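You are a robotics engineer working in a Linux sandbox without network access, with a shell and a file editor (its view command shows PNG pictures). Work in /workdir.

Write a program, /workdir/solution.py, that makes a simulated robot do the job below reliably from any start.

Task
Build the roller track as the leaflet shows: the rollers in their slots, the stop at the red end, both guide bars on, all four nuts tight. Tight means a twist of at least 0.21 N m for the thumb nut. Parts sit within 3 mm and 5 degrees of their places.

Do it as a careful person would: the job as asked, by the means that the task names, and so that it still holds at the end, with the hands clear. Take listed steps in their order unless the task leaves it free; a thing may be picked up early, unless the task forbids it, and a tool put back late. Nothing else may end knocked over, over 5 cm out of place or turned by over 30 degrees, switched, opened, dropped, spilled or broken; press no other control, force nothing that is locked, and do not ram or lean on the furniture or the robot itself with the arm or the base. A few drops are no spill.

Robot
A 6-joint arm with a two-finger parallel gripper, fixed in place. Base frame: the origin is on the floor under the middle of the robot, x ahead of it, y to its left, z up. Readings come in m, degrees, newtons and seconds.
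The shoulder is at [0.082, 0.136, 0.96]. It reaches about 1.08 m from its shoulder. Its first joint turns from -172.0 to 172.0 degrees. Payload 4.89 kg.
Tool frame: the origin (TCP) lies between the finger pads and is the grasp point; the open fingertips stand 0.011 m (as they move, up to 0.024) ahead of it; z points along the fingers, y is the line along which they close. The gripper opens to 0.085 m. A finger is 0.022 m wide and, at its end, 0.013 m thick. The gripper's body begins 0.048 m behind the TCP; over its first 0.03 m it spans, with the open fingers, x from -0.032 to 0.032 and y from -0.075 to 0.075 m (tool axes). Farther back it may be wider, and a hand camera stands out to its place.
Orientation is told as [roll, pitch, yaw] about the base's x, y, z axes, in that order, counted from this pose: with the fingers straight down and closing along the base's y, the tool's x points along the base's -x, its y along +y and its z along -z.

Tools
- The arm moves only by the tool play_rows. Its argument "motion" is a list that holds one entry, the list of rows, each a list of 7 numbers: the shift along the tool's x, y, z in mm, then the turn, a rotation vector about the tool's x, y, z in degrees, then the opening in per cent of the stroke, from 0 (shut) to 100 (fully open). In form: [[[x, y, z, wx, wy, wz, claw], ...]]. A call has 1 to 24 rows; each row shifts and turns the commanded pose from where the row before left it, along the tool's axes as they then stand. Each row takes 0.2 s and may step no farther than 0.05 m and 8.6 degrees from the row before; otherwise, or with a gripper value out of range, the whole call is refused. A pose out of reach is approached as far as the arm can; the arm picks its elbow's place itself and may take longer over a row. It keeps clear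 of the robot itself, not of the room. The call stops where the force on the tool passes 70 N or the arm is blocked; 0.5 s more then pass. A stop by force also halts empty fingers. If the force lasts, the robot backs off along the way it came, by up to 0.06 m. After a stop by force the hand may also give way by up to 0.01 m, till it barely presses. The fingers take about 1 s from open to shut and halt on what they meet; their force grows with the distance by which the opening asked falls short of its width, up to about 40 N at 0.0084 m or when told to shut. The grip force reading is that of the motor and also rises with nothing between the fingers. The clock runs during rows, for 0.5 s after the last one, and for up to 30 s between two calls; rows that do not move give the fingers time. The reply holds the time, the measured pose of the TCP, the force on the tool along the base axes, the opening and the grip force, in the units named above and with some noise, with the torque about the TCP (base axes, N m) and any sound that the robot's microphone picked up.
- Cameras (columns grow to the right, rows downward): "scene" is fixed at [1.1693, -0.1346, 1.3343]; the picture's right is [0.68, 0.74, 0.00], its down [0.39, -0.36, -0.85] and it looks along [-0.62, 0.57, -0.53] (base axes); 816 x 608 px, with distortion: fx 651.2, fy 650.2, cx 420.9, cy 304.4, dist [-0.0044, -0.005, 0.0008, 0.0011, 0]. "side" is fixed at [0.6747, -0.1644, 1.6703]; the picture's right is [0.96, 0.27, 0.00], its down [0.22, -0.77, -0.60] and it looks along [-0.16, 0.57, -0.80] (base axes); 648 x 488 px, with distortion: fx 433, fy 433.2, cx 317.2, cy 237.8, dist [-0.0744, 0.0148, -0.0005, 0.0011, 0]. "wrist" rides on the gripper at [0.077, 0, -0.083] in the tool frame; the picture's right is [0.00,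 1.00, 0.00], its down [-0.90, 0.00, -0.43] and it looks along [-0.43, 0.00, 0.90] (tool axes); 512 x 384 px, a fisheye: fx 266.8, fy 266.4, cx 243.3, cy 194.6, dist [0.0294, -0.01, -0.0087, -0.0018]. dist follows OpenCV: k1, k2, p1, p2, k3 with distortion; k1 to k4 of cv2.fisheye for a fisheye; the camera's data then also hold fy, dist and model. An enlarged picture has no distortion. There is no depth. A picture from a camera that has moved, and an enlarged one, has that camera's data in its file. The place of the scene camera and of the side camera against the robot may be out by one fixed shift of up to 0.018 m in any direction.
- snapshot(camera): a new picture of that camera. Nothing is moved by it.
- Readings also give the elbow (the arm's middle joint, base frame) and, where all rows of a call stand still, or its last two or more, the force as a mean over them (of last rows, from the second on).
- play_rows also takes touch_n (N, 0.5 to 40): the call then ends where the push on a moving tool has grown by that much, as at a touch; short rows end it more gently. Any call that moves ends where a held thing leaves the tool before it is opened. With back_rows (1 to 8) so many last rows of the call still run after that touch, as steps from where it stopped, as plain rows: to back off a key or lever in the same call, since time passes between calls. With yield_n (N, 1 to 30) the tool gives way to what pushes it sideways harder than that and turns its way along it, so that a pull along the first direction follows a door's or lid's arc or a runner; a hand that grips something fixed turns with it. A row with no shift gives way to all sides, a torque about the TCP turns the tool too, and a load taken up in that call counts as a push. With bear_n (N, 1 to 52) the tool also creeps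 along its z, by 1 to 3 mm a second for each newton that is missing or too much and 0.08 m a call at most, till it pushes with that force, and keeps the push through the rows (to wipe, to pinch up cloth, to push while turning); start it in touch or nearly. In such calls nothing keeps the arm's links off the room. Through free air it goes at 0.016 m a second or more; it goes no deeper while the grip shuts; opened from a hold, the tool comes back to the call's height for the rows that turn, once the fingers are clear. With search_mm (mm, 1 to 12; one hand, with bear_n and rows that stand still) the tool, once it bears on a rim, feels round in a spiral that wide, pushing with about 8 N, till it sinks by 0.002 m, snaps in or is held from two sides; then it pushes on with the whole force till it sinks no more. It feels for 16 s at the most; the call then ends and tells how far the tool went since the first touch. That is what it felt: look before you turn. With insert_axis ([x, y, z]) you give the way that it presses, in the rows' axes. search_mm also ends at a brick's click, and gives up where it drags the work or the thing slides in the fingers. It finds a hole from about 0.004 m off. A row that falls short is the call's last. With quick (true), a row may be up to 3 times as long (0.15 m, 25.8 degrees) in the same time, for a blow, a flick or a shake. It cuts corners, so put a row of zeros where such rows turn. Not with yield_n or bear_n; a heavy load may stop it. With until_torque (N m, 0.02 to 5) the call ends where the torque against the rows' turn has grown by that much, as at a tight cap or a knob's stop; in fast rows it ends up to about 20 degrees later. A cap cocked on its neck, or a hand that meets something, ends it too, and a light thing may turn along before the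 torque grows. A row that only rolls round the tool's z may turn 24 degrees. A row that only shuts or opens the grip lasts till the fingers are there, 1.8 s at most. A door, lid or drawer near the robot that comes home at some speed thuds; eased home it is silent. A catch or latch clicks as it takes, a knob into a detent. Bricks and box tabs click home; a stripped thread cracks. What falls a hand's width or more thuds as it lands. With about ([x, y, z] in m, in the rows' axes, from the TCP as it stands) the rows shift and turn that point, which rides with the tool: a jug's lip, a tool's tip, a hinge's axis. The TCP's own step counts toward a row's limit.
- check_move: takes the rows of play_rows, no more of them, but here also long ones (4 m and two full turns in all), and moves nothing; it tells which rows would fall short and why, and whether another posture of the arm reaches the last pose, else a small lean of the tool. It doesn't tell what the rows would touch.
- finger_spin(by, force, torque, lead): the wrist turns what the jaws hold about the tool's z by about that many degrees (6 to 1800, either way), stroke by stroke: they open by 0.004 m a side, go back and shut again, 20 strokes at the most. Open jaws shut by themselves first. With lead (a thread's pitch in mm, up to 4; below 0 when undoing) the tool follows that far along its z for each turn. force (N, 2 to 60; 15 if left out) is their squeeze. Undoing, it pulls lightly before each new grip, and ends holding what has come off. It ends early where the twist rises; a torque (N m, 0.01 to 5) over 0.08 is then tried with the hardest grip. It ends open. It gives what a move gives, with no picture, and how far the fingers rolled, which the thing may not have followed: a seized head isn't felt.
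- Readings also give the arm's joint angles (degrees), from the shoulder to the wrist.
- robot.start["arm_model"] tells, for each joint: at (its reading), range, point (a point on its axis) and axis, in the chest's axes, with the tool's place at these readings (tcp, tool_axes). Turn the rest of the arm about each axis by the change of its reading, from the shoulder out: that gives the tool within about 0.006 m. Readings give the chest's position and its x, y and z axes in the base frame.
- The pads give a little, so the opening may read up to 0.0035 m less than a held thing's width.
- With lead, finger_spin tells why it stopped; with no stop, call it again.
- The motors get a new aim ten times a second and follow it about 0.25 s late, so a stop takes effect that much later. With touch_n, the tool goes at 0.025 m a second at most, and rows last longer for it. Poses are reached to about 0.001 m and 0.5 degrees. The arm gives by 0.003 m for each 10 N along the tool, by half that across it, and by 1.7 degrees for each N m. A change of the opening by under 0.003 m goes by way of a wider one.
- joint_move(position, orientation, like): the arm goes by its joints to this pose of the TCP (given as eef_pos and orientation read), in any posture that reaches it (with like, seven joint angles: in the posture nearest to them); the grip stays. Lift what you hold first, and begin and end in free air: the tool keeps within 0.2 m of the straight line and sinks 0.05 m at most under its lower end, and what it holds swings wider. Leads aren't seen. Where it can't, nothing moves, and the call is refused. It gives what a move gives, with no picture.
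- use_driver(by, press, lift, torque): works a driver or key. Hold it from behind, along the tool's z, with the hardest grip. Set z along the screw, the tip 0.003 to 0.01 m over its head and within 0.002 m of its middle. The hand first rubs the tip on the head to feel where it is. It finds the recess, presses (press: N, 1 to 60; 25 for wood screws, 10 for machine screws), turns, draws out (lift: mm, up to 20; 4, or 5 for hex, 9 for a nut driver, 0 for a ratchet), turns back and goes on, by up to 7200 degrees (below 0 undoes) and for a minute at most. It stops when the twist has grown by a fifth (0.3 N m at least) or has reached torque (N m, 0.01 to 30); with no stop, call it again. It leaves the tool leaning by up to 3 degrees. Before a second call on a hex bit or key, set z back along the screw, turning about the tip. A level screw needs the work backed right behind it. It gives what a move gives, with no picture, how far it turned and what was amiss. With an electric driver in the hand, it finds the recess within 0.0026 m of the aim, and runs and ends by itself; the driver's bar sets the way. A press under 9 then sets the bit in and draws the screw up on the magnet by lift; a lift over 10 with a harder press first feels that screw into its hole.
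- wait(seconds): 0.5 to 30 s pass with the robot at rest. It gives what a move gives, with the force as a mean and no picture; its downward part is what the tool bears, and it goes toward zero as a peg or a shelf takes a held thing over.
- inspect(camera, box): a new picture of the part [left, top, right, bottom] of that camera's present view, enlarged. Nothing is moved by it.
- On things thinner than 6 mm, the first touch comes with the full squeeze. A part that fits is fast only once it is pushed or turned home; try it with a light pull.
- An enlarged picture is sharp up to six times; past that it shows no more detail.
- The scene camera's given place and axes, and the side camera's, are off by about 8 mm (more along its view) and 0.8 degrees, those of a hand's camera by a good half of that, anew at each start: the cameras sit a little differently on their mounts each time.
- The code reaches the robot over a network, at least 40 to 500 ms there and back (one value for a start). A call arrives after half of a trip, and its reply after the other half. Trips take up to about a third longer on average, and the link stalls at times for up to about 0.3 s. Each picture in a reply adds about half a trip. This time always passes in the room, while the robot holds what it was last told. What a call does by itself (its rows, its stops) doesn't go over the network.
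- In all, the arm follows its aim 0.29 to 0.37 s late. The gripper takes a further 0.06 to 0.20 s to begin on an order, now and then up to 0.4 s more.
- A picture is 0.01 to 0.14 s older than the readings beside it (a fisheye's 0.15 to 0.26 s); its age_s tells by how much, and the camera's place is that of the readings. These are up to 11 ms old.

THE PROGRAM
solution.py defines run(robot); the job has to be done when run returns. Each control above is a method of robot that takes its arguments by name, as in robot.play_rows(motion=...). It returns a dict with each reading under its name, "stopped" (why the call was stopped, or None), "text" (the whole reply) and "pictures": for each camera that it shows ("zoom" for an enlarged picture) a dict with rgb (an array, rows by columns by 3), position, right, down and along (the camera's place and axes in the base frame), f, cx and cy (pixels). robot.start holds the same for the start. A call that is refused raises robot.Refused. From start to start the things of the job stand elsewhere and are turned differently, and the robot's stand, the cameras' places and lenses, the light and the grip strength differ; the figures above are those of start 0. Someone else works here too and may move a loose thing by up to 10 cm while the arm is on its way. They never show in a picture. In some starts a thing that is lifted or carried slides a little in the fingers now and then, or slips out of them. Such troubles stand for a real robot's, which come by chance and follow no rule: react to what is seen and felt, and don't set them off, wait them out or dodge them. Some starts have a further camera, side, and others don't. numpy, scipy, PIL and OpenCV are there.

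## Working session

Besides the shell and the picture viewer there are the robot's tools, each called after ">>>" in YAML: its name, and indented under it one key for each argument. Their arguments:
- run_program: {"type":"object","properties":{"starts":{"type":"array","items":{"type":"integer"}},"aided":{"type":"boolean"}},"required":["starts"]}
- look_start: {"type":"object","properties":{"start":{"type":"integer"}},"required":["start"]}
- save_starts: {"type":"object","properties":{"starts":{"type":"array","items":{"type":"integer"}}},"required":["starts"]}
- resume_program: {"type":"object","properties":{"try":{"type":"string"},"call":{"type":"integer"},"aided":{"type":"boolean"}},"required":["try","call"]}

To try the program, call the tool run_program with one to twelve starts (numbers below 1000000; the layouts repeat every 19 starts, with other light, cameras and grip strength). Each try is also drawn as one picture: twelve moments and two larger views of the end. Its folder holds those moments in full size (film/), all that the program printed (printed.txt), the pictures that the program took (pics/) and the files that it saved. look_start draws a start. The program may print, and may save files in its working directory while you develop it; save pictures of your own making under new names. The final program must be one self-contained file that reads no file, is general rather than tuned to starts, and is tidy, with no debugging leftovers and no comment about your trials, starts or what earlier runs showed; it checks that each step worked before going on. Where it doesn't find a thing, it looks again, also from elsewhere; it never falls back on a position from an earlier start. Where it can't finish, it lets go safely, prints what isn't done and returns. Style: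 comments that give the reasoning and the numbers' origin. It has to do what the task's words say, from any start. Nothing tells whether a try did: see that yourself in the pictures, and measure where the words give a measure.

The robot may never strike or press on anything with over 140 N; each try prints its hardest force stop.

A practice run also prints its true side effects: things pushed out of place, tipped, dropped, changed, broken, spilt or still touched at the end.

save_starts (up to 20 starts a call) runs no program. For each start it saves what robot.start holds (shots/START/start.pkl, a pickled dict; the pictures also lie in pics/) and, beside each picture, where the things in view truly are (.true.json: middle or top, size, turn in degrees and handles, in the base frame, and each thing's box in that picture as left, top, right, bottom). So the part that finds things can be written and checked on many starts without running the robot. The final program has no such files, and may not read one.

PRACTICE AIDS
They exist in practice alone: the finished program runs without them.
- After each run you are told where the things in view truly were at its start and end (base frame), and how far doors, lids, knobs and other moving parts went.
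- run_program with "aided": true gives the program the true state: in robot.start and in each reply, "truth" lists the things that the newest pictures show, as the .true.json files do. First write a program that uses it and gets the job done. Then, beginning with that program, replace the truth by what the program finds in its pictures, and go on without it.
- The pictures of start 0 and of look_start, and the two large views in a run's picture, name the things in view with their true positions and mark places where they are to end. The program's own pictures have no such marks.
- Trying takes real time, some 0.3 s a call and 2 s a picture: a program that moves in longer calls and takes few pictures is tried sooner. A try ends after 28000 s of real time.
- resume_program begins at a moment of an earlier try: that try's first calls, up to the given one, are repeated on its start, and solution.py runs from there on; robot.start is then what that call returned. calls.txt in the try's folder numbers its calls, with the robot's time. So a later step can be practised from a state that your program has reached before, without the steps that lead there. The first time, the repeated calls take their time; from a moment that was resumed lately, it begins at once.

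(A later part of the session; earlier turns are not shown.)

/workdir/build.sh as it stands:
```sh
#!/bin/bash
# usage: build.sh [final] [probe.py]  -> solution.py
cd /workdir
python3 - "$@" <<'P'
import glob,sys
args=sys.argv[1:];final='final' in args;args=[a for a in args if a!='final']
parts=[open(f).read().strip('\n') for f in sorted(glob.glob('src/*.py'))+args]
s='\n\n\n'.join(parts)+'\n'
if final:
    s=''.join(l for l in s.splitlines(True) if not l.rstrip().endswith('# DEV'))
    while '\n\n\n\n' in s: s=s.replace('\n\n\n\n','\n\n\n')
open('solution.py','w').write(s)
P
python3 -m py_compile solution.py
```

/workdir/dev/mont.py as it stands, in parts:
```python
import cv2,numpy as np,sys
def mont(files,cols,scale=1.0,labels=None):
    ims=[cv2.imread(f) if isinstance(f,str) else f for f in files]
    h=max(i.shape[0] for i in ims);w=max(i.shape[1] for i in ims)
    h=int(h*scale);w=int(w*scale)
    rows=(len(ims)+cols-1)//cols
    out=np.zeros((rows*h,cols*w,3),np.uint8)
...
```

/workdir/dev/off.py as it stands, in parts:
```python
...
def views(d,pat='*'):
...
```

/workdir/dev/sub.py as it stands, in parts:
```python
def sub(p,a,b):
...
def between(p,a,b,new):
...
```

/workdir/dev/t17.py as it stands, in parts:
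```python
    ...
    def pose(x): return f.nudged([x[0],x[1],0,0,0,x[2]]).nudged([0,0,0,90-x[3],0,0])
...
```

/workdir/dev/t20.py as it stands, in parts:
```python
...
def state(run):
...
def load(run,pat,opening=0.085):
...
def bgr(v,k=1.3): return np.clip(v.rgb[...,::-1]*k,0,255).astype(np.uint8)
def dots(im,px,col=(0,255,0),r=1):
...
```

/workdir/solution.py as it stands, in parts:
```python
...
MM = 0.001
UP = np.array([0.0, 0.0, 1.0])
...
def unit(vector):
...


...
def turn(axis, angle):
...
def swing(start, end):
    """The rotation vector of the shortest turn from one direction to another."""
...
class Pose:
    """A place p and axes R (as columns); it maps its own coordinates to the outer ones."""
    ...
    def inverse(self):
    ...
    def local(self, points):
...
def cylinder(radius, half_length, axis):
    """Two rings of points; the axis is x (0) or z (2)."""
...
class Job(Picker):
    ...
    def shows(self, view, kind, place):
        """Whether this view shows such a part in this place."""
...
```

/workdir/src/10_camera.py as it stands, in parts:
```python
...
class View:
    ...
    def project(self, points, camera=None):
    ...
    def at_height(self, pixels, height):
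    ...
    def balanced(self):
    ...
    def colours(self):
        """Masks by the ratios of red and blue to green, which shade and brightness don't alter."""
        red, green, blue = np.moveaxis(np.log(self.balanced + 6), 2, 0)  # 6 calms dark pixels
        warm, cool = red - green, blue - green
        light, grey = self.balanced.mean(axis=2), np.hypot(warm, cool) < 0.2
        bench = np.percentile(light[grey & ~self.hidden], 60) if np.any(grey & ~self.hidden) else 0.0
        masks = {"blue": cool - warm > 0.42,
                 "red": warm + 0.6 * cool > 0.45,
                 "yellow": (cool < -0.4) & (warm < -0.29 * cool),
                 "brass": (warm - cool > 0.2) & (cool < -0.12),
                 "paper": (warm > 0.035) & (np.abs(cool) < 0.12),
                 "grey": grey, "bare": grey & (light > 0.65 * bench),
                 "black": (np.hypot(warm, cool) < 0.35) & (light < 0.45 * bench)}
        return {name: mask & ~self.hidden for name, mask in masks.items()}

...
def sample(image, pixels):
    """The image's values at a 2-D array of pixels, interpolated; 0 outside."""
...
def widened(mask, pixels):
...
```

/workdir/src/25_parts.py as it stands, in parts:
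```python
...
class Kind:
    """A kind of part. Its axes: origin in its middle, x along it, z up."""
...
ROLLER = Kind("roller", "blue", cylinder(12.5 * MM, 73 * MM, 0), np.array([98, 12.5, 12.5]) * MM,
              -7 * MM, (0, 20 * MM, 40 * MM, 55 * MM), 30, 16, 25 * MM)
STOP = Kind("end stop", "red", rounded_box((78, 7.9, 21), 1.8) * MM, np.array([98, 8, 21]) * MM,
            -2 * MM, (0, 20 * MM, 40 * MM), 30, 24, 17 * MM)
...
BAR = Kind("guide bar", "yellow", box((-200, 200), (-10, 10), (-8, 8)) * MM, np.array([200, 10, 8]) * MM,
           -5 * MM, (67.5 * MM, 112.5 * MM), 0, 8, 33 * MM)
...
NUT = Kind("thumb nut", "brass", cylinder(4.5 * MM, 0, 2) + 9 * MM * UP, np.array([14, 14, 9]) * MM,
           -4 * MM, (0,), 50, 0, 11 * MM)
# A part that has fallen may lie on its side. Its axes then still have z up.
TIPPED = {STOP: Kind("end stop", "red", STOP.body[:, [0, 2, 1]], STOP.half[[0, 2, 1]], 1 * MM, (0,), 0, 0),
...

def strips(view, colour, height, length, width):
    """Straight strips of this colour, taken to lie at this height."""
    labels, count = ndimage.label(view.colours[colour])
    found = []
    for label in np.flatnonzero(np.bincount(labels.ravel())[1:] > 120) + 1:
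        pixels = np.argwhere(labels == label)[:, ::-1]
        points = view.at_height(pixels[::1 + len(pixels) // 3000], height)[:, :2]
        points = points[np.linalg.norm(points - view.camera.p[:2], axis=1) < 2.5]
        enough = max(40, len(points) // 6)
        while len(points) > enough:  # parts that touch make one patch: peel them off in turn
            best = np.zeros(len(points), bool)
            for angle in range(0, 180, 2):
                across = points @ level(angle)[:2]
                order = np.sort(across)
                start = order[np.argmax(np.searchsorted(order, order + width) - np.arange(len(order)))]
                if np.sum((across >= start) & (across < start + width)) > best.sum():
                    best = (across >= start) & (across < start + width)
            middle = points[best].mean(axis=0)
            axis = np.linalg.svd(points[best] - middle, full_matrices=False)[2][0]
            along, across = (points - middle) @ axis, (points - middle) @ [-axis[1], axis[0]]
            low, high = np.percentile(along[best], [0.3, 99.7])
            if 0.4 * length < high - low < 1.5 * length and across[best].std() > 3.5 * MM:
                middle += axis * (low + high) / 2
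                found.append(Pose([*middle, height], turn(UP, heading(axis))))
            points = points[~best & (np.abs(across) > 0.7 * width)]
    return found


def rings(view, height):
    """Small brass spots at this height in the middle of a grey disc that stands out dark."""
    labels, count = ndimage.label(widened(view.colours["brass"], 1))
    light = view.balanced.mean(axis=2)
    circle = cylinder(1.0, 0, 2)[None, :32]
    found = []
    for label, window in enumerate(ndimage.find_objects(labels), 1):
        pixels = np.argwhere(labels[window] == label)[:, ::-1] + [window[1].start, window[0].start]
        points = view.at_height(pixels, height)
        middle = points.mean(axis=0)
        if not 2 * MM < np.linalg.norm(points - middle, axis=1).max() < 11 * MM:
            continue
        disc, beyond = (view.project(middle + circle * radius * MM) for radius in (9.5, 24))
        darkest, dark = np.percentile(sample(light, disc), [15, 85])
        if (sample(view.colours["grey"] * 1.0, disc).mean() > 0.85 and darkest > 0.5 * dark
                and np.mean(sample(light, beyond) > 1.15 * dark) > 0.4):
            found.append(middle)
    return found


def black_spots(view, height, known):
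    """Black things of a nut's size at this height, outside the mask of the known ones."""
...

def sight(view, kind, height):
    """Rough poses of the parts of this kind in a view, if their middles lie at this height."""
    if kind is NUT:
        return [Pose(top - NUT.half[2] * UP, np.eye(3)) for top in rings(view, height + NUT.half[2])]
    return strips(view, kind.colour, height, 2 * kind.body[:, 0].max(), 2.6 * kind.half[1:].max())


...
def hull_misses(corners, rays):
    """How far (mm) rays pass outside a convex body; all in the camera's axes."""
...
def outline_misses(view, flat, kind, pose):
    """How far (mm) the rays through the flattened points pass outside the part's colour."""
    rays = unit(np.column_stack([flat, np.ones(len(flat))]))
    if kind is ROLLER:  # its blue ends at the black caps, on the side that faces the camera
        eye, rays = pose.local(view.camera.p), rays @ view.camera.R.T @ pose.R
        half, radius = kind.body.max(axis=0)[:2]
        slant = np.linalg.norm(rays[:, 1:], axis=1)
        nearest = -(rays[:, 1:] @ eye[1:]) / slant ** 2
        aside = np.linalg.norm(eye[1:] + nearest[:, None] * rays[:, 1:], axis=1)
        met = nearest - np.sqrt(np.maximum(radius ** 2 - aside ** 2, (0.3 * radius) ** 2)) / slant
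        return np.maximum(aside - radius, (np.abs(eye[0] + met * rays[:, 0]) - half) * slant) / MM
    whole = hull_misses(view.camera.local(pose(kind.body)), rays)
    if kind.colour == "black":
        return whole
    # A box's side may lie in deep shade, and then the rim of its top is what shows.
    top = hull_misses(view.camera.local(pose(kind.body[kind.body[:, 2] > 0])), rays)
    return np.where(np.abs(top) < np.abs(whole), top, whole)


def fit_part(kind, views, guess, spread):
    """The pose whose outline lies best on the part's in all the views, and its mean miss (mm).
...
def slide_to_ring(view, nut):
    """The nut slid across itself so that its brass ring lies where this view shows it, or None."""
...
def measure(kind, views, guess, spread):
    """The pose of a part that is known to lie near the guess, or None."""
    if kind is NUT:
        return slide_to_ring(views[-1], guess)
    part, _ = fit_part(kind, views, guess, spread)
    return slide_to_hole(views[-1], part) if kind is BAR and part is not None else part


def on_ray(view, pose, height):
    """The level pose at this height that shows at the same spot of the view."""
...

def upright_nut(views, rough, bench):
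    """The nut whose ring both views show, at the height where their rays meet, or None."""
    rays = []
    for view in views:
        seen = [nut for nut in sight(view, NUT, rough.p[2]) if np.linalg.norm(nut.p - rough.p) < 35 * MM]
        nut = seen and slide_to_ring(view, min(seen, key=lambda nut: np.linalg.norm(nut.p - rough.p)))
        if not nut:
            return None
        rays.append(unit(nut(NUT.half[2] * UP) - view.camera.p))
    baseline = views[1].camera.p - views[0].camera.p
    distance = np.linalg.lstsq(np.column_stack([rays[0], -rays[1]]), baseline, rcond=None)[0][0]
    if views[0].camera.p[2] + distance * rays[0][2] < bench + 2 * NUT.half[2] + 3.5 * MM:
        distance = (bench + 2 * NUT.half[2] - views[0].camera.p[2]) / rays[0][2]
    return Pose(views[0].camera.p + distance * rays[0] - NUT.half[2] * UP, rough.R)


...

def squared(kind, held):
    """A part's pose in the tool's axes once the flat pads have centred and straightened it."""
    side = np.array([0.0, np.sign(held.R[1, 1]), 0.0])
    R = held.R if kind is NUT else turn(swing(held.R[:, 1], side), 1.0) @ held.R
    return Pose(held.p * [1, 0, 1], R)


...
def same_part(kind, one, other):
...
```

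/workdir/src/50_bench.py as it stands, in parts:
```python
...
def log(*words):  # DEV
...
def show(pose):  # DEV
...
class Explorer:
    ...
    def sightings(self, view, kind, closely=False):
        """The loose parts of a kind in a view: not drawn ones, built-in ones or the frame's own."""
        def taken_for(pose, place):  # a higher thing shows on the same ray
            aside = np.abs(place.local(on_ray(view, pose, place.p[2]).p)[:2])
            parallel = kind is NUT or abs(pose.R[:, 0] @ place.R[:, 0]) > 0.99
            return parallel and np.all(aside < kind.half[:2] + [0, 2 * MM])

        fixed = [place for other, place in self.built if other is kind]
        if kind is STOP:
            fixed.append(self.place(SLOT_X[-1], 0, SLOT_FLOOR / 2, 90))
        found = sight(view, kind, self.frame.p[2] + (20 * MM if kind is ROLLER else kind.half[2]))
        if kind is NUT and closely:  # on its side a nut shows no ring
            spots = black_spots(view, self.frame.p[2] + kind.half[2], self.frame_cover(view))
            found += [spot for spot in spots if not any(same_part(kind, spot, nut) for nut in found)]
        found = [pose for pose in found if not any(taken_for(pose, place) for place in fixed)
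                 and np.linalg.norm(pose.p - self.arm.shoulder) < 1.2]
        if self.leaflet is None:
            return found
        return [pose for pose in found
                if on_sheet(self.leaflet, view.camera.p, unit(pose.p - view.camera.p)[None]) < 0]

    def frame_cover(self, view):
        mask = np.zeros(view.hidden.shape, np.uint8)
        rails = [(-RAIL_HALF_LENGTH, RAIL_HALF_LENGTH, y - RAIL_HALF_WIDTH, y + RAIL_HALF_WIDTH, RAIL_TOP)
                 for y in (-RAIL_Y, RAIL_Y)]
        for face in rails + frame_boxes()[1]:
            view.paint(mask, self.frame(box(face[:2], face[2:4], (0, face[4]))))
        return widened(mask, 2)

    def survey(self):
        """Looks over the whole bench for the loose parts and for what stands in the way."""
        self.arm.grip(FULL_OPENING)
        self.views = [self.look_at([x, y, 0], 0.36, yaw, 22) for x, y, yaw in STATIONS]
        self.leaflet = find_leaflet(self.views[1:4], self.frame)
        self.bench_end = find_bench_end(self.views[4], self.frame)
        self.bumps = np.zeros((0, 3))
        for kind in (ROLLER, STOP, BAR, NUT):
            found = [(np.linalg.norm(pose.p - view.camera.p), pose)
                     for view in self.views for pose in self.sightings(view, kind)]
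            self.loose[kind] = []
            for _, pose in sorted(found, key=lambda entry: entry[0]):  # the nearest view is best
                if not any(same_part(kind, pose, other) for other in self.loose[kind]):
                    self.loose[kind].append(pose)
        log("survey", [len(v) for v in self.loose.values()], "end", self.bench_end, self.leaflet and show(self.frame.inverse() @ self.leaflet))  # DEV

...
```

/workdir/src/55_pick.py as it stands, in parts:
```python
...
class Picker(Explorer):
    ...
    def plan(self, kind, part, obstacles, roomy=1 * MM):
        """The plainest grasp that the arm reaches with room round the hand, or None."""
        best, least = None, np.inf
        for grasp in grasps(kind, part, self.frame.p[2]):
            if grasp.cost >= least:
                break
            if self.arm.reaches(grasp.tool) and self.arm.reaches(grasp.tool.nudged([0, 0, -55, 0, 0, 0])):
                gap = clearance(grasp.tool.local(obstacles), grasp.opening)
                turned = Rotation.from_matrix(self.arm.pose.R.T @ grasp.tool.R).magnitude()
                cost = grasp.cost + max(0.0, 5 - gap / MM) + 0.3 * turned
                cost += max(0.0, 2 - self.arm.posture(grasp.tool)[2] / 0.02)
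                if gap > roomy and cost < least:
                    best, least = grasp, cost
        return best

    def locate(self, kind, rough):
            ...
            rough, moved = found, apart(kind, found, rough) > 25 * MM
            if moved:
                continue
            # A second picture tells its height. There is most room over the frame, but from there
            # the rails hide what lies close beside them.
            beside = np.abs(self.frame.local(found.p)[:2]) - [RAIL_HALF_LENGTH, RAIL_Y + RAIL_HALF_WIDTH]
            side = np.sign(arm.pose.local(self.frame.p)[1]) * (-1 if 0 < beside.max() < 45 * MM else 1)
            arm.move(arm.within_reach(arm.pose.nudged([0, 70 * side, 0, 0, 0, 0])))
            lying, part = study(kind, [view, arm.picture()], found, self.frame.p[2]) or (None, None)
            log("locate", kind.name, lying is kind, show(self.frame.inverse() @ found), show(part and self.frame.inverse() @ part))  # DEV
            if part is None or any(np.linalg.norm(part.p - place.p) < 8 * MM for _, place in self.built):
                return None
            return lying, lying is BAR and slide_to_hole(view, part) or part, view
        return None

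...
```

>>> resume_program:
  try: "029_start4"
  call: 49
  aided: true

```text
start 4: the program ran to its end; ended at 169 s after 53 calls; force stops 0; side effects: none; picture: runs/030_start4/film.png
truly, at the start (base frame, m): track roller middle [0.142, 0.779, 0.766], turned -59.0 degrees; track roller middle [0.171, 0.731, 0.766], turned -59.0 degrees; track roller middle [0.199, 0.683, 0.766], turned -59.0 degrees; track roller middle [0.228, 0.635, 0.766], turned -59.0 degrees; track roller middle [0.6, 0.267, 0.766], turned -45.0 degrees; track roller middle [0.64, 0.228, 0.766], turned -45.0 degrees; track roller middle [0.679, 0.188, 0.766], turned -45.0 degrees; track roller middle [0.719, 0.149, 0.766], turned -45.0 degrees; end stop middle [0.323, 0.849, 0.761], turned 30.0 degrees; guide bar middle [0.649, 0.607, 0.748], turned 138.0 degrees; guide bar middle [0.52, 0.565, 0.748], turned -43.0 degrees; thumb nut middle [0.732, 0.411, 0.749], turned -50.0 degrees; thumb nut middle [0.736, 0.345, 0.749], turned -146.0 degrees; thumb nut middle [0.653, 0.513, 0.749], turned -176.0 degrees; thumb nut middle [0.842, 0.506, 0.749], turned 163.0 degrees; roller holder middle [0.185, 0.707, 0.755], turned -59.0 degrees
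truly, at the end (base frame, m): track roller middle [0.142, 0.779, 0.766], turned -59.0 degrees; track roller middle [0.171, 0.731, 0.766], turned -59.0 degrees; track roller middle [0.199, 0.683, 0.766], turned -59.0 degrees; track roller middle [0.228, 0.635, 0.766], turned -59.0 degrees; track roller middle [0.6, 0.267, 0.766], turned -45.0 degrees; track roller middle [0.64, 0.228, 0.766], turned -45.0 degrees; track roller middle [0.679, 0.188, 0.766], turned -45.0 degrees; track roller middle [0.719, 0.149, 0.766], turned -45.0 degrees; end stop middle [0.323, 0.849, 0.761], turned 30.0 degrees; guide bar middle [0.649, 0.607, 0.748], turned 138.0 degrees; guide bar middle [0.52, 0.565, 0.748], turned -43.0 degrees; thumb nut middle [0.739, 0.408, 0.749], turned 151.0 degrees; thumb nut middle [0.736, 0.345, 0.749], turned -146.0 degrees; thumb nut middle [0.653, 0.513, 0.749], turned -176.0 degrees; thumb nut middle [0.842, 0.506, 0.749], turned 163.0 degrees; roller holder middle [0.659, 0.208, 0.755], turned -45.0 degrees
```

```bash
cd /workdir && cat runs/030_start4/log.txt | cut -c1-250; python3 dev/mont.py view/a.png 4 0.6 $(ls runs/030_start4/pics/*zoom.png); ls runs/030_start4/pics/*.png | xargs -n1 basename | tr '\n' ' '
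```

```text
take: miss [ 0.18 -1.41  0.64] [-0.3 -0.1 -0.6] None
take True 28.0
down [281.48 174.13  26.87]
[([270.0, 177.0, 14.0], -133.0, 90), ([316.0, 130.0, 9.0], -146.0, 0), ([139.0, 190.0, 9.0], -176.0, 0), ([277.0, 319.0, 9.0], 163.0, 0)]
take: miss [-0.09  0.17  0.23] [-0.3 -0.4 -0.3] None
take True 27.4
down [284.23 176.74  28.37]
[([274.0, 177.0, 9.0], 151.0, 180), ([316.0, 130.0, 9.0], -146.0, 0), ([139.0, 190.0, 9.0], -176.0, 0), ([277.0, 319.0, 9.0], 163.0, 0)]
061_scene.png 062_wrist.png 066_wrist.png 067_zoom.png 082_zoom.png 089_scene.png 093_wrist.png 094_zoom.png 096_wrist.png 097_zoom.png 101_wrist.png 102_zoom.png 113_zoom.png 120_scene.png 123_wrist.png 124_zoom.png 
```

View /workdir/view/a.png

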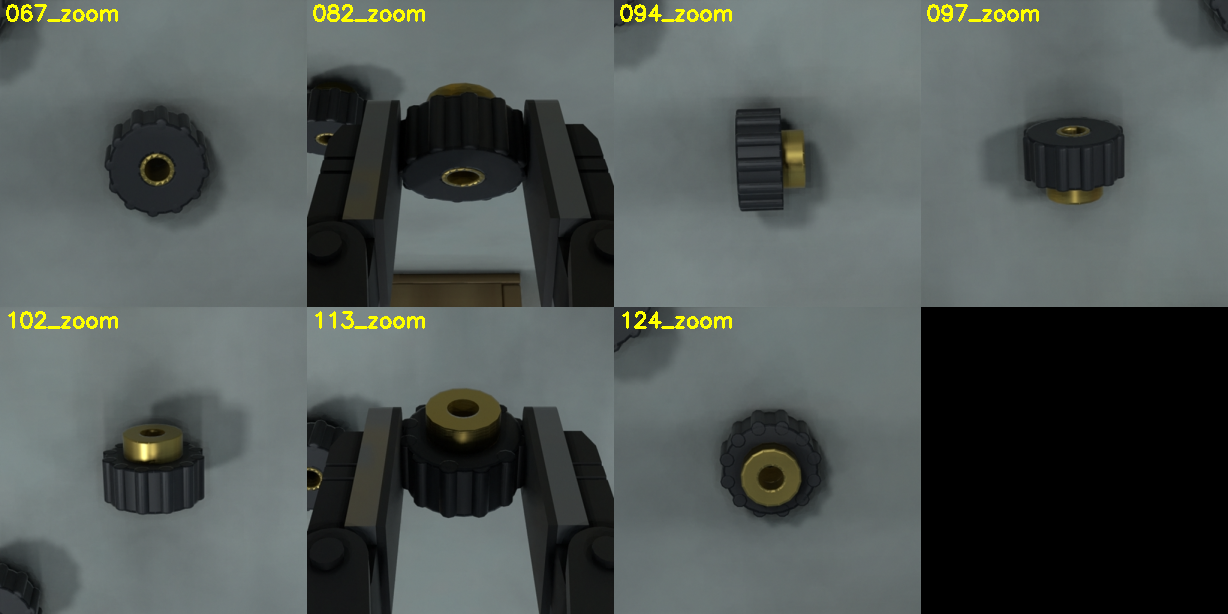

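```bash
cd /workdir
python3 - <<'E'
import sys;sys.path.insert(0,'dev')
from sub import *
between('25_parts.py','# A part that has fallen may lie on its side.','def strips','''KNOB = cylinder(13.5 * MM, 6 * MM, 2) + 3 * MM * UP  # a nut's black knob,
COLLAR = cylinder(8 * MM, 3 * MM, 2) - 6 * MM * UP  # and the brass collar under it
# A nut that has fallen may rest on the rims of both, on its side or upside down.
NUT_ATTITUDES = [turn(UP, yaw) @ turn((0, 1, 0), tilt) for tilt in range(0, 181, 45)
                 for yaw in range(0, 360, 15 if tilt % 180 else 360)]
# The stop or a bar may fall on its side. Its axes then still have z up.
TIPPED = {STOP: Kind("end stop", "red", STOP.body[:, [0, 2, 1]], STOP.half[[0, 2, 1]], 1 * MM, (0,), 0, 0),
          BAR: Kind("guide bar", "yellow", BAR.body[:, [0, 2, 1]], BAR.half[[0, 2, 1]],
                    3 * MM, (0, 40 * MM, 80 * MM), 0, 0)}


def upright(pose):
    return pose.R[2, 2] > 0.99


''')
between('25_parts.py','def rings(view, height):','def sight(','''def spots(view, mask, height, least, most):
    """The middles of the mask's patches that have a radius in this range at this height."""
    labels, _ = ndimage.label(mask)
    found = []
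    for label, window in enumerate(ndimage.find_objects(labels), 1):
        pixels = np.argwhere(labels[window] == label)[:, ::-1] + [window[1].start, window[0].start]
        points = view.at_height(pixels, height)
        if least < np.linalg.norm(points - points.mean(axis=0), axis=1).max() < most:
            found.append(points.mean(axis=0))
    return found


def rings(view, height):
    """Small brass spots at this height in the middle of a grey disc that stands out dark."""
    light = view.balanced.mean(axis=2)
    circle = cylinder(1.0, 0, 2)[None, :32]
    found = []
    for middle in spots(view, widened(view.colours["brass"], 1), height, 2 * MM, 11 * MM):
        disc, beyond = (view.project(middle + circle * radius * MM) for radius in (9.5, 24))
        darkest, dark = np.percentile(sample(light, disc), [15, 85])
        if (sample(view.colours["grey"] * 1.0, disc).mean() > 0.85 and darkest > 0.5 * dark
                and np.mean(sample(light, beyond) > 1.15 * dark) > 0.4):
            found.append(middle)
    return found


def match_nut(view, middle):
    """Lays a drawing of a nut in each attitude on the black and the brass near this point.

    Gives for each how well it covers them (mm2, brass counting double), and on which ray.
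    """
    step, reach, half = 0.5 * MM, 28, 36  # the drawing's pixel; in pixels, its play and its size
    plane = Pose(middle, turn(swing(UP, unit(view.camera.p - middle)), 1.0))
    xs, ys = np.meshgrid(*[np.arange(-reach - half, reach + half + 1) * step] * 2)
    masks = np.dstack([view.colours["black"], view.colours["brass"]]).astype(np.float32)
    seen = 2 * sample(masks, view.project(plane(np.dstack([xs, ys, 0 * xs])))) - 1
    scores, rays = [], []
    for attitude in NUT_ATTITUDES:
        axes = plane.R.T @ attitude
        layers = [(COLLAR, (0, 2)), (KNOB, (1, 0)), (NUT.body, (0, 2))]
        drawing = np.zeros((2 * half + 1, 2 * half + 1, 2), np.float32)
        for body, weights in layers if axes[2, 2] > 0 else layers[1::-1]:  # the farthest first
            corners = np.round(body @ axes[:2].T / step + half).astype(np.int32)
            cv2.fillConvexPoly(drawing, cv2.convexHull(corners), weights)
        _, best, _, at = cv2.minMaxLoc(cv2.matchTemplate(seen, drawing, cv2.TM_CCORR))
        scores.append(best * (step / MM) ** 2)
        rays.append(unit(plane([*(np.array(at) - reach) * step, 0]) - view.camera.p))
    return np.array(scores), rays


def fallen_nuts(view, height):
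    """The brass or black spots at this height on which a drawing of a nut fits."""
    black = ndimage.binary_opening(view.colours["black"], iterations=2)
    found = (spots(view, view.colours["brass"], height, 4 * MM, 14 * MM)
             + spots(view, black, height, 9 * MM, 22 * MM))
    return [Pose(middle, np.eye(3)) for middle in found if match_nut(view, middle)[0].max() > NUT_MATCH]


''')
sub('25_parts.py','''# The stop or a bar may fall''','''NUT_MATCH = 250  # mm2; a nut gives 400 to 700
# The stop or a bar may fall''')
sub('25_parts.py','''    whole = hull_misses(view.camera.local(pose(kind.body)), rays)
    if kind.colour == "black":
        return whole
    # A box's side may lie in deep shade, and then the rim of its top is what shows.
    top = hull_misses(view.camera.local(pose(kind.body[kind.body[:, 2] > 0])), rays)
''','''    # A box's side may lie in deep shade, and then the rim of its top is what shows.
    whole, top = (hull_misses(view.camera.local(pose(body)), rays)
                  for body in (kind.body, kind.body[kind.body[:, 2] > 0]))
''')
sub('25_parts.py',"        return slide_to_ring(views[-1], guess)\n","        return slide_to_ring(views[-1], guess) if upright(guess) else guess\n")
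between('25_parts.py','def upright_nut(','def squared(','''def crossing(views, rays, lowest):
    """Where the rays of two views meet; a point that is nearly as low as it can be is put there."""
    eye = views[0].camera.p
    distance = np.linalg.lstsq(np.column_stack([rays[0], -rays[1]]), views[1].camera.p - eye, rcond=None)[0][0]
    if eye[2] + distance * rays[0][2] < lowest + 3.5 * MM:
        distance = (lowest - eye[2]) / rays[0][2]
    return eye + distance * rays[0]


def study_nut(views, rough, bench):
    """The pose of a nut from two views, or None. Where it stands upright, its ring tells it best."""
    trials = [[match_nut(view, on_ray(views[0], rough, bench + height).p) for view in views]
              for height in (0.01, 0.035, 0.06)]
    (scores, first), (others, second) = max(trials, key=lambda trial: np.max(trial[0][0] + trial[1][0]))
    scores = (scores + others) / 2
    best = 0 if scores[0] > 0.85 * scores.max() else np.argmax(scores)
    log("  nut", int(best), int(scores[0]), int(scores[1:].max()), int(np.argmax(scores[1:]) + 1))  # DEV
    attitude = NUT_ATTITUDES[best]
    depth = -np.min(np.vstack([KNOB, COLLAR]) @ attitude[2])
    nut = Pose(crossing(views, [first[best], second[best]], bench + depth), attitude)
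    if best:
        return nut if scores[best] > NUT_MATCH else None
    seen = [slide_to_ring(view, nut) for view in views]
    if None in seen:
        return None
    rays = [unit(nut(NUT.half[2] * UP) - view.camera.p) for view, nut in zip(views, seen)]
    return Pose(crossing(views, rays, bench + 2 * depth) - depth * UP, attitude)


def study(kind, views, rough, bench):
    """How a loose part lies, from two views: its kind as it lies, and its pose or None.

    It is tried upright and on its side, on the bench and on top of other things.
    """
    if kind is NUT:
        return kind, study_nut(views, rough, bench)
    found, best, least = kind, None, 1.0
    for rise, lying in itertools.product((8 * MM * (kind is ROLLER), 0.025, 0.045), (kind, TIPPED.get(kind))):
        if lying is not None and least > 0.35:  # the outline is no sharper than that
            guess = on_ray(views[0], rough, bench + lying.half[2] + rise)
            part, misfit = fit_part(lying, views, guess, [8, 5, 8, 0.01 if kind is ROLLER else 1, 4, 5])
            log("  trial", lying is kind, rise, misfit)  # DEV
            if misfit < least:
                found, best, least = lying, part, misfit
    if best is not None and best.p[2] < bench + found.half[2] + 2.5 * MM:
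        best = on_ray(views[0], best, bench + found.half[2])
    return found, best


''')
sub('10_camera.py',"light < 0.45 * bench","light < 0.58 * bench")
sub('55_pick.py',"self.frame.p[2]) or (None, None)","self.frame.p[2])")
sub('50_bench.py','''        if kind is NUT and closely:  # on its side a nut shows no ring
            spots = black_spots(view, self.frame.p[2] + kind.half[2], self.frame_cover(view))
            found += [spot for spot in spots if not any(same_part(kind, spot, nut) for nut in found)]
''','''        if kind is NUT and closely:  # a nut that has fallen over shows no ring
            for nut in fallen_nuts(view, self.frame.p[2] + kind.half[2]):
                if not any(same_part(kind, nut, other) for other in found):
                    found.append(nut)
''')
between('50_bench.py','    def frame_cover','    def survey','')
E
./build.sh && cd dev && cat > t34.py <<'E'
from t20 import *
import solution as S,time
S.log=lambda *a:print(*a)
f,m,t,lens=state('030_start4')
ims=[]
for run,pat in [('029_start4','05[68]_wrist'),('030_start4','*_wrist')]:
  V=load(run,pat,0.06)
  for v in V:
    t0=time.time();F=fallen_nuts(v,f.p[2]+0.009);im=bgr(v);im[v.colours['black']]//=3
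    print(v.name,'%.1fs'%(time.time()-t0),[(np.round(f.local(n.p)[:2]*1e3).astype(int).tolist(),int(np.argmax(match_nut(v,n.p)[0])),int(match_nut(v,n.p)[0].max()),int(match_nut(v,n.p)[0][0])) for n in F])
    if F: dots(im,v.project([n.p for n in F]),r=2)
    ims.append(im)
cv2.imwrite('../view/a.png',mont(ims,4,0.7))
V=load('030_start4','*_wrist',0.06);N={v.name[:3]:v for v in V}
for a,b in (('093','096'),('093','101'),('096','101')):
    print(show(f.inverse()@study_nut([N[a],N[b]],Pose(f([.27,.177,.009]),np.eye(3)),f.p[2])))
V=load('029_start4','05[68]_wrist',0.06);print(show(f.inverse()@study_nut(V,Pose(f([.139,.189,.009]),np.eye(3)),f.p[2])))
E
python3 t34.py
```

```text
062_wrist 4.2s [([13, -244], 65, 882, 708), ([-103, -215], 51, 770, 659), ([-176, -200], 61, 786, 545), ([62, -157], 57, 853, 681), ([-467, -64], 31, 349, -238), ([482, 85], 69, 412, -256), ([-419, 123], 34, 332, -159), ([326, 137], 0, 397, 397), ([-49, -87], 28, 293, 7), ([51, -87], 29, 294, -95), ([-280, -96], 33, 593, 132), ([-337, -81], 53, 501, 63), ([-226, -23], 58, 326, 177), ([315, 129], 0, 368, 368)]
066_wrist 3.3s [([372, 17], 45, 705, 225), ([472, 68], 45, 355, -175), ([319, 131], 0, 630, 630), ([267, 176], 0, 690, 690), ([134, 193], 0, 720, 720), ([279, 327], 0, 633, 633), ([314, 42], 41, 534, 116), ([335, 52], 65, 581, 117), ([316, 130], 0, 627, 627), ([267, 174], 0, 690, 690), ([518, 178], 73, 315, -191), ([140, 189], 0, 723, 723), ([277, 318], 0, 623, 623)]
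093_wrist 3.7s [([471, 68], 45, 349, -162), ([319, 131], 0, 630, 630), ([264, 178], 46, 481, 180), ([135, 193], 0, 723, 723), ([273, 309], 0, 617, 617), ([278, 326], 0, 662, 662), ([314, 43], 65, 543, 129), ([335, 51], 65, 564, 132), ([316, 131], 0, 625, 625), ([272, 178], 46, 519, 172), ([519, 166], 73, 334, -172), ([140, 189], 0, 723, 723), ([277, 318], 0, 646, 646)]
096_wrist 2.9s [([430, -23], 45, 374, -29), ([316, 128], 0, 665, 665), ([275, 324], 0, 708, 708), ([259, 177], 46, 589, 153), ([256, -144], 14, 597, 504), ([157, -172], 24, 713, 588), ([143, -176], 25, 707, 577), ([133, -236], 25, 717, 629), ([131, 190], 0, 700, 700), ([-16, 95], 21, 727, 579), ([316, 131], 0, 661, 661), ([277, 319], 0, 699, 699), ([270, 177], 46, 582, 139)]
101_wrist 3.1s [([137, 190], 0, 723, 723), ([266, 176], 46, 643, 294), ([281, 324], 0, 695, 695), ([322, 128], 0, 646, 646), ([140, 190], 0, 718, 718), ([273, 178], 46, 660, 287), ([276, 318], 0, 684, 684), ([315, 131], 0, 630, 630), ([342, 41], 64, 516, 182)]
123_wrist 2.7s [([471, 68], 45, 359, -161), ([318, 131], 0, 627, 627), ([274, 179], 73, 818, 354), ([134, 193], 0, 725, 725), ([278, 327], 0, 655, 655), ([269, 49], 67, 476, 103), ([317, 77], 65, 614, 70), ([316, 131], 0, 627, 627), ([274, 173], 73, 802, 347), ([140, 189], 0, 720, 720)]
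  nut 46 151 529 46
[270.4 176.5 13.5] [-0.0 90.0 0.0]
  nut 46 228 566 46
[270.4 176.5 13.5] [-0.0 90.0 0.0]
  nut 46 210 612 46
[269.7 176.7 13.5] [-0.0 90.0 0.0]<sys>:0: UserWarning: Gimbal lock detected. Setting third angle to zero since it is not possible to uniquely determine all angles.
Traceback (most recent call last):
  File "/workdir/dev/t34.py", line 17, in <module>
    V=load('029_start4','05[68]_wrist',0.06);print(show(f.inverse()@study_nut(V,Pose(f([.139,.189,.009]),np.eye(3)),f.p[2])))
                                                                    ~~~~~~~~~^^^^^^^^^^^^^^^^^^^^^^^^^^^^^^^^^^^^^^^^^^^^^^
  File "/workdir/solution.py", line 709, in study_nut
    (scores, first), (others, second) = max(trials, key=lambda trial: np.max(trial[0][0] + trial[1][0]))
                                        ~~~^^^^^^^^^^^^^^^^^^^^^^^^^^^^^^^^^^^^^^^^^^^^^^^^^^^^^^^^^^^^^
  File "/workdir/solution.py", line 709, in <lambda>
    (scores, first), (others, second) = max(trials, key=lambda trial: np.max(trial[0][0] + trial[1][0]))
                                                                             ~~~~~^^^
IndexError: list index out of range
```

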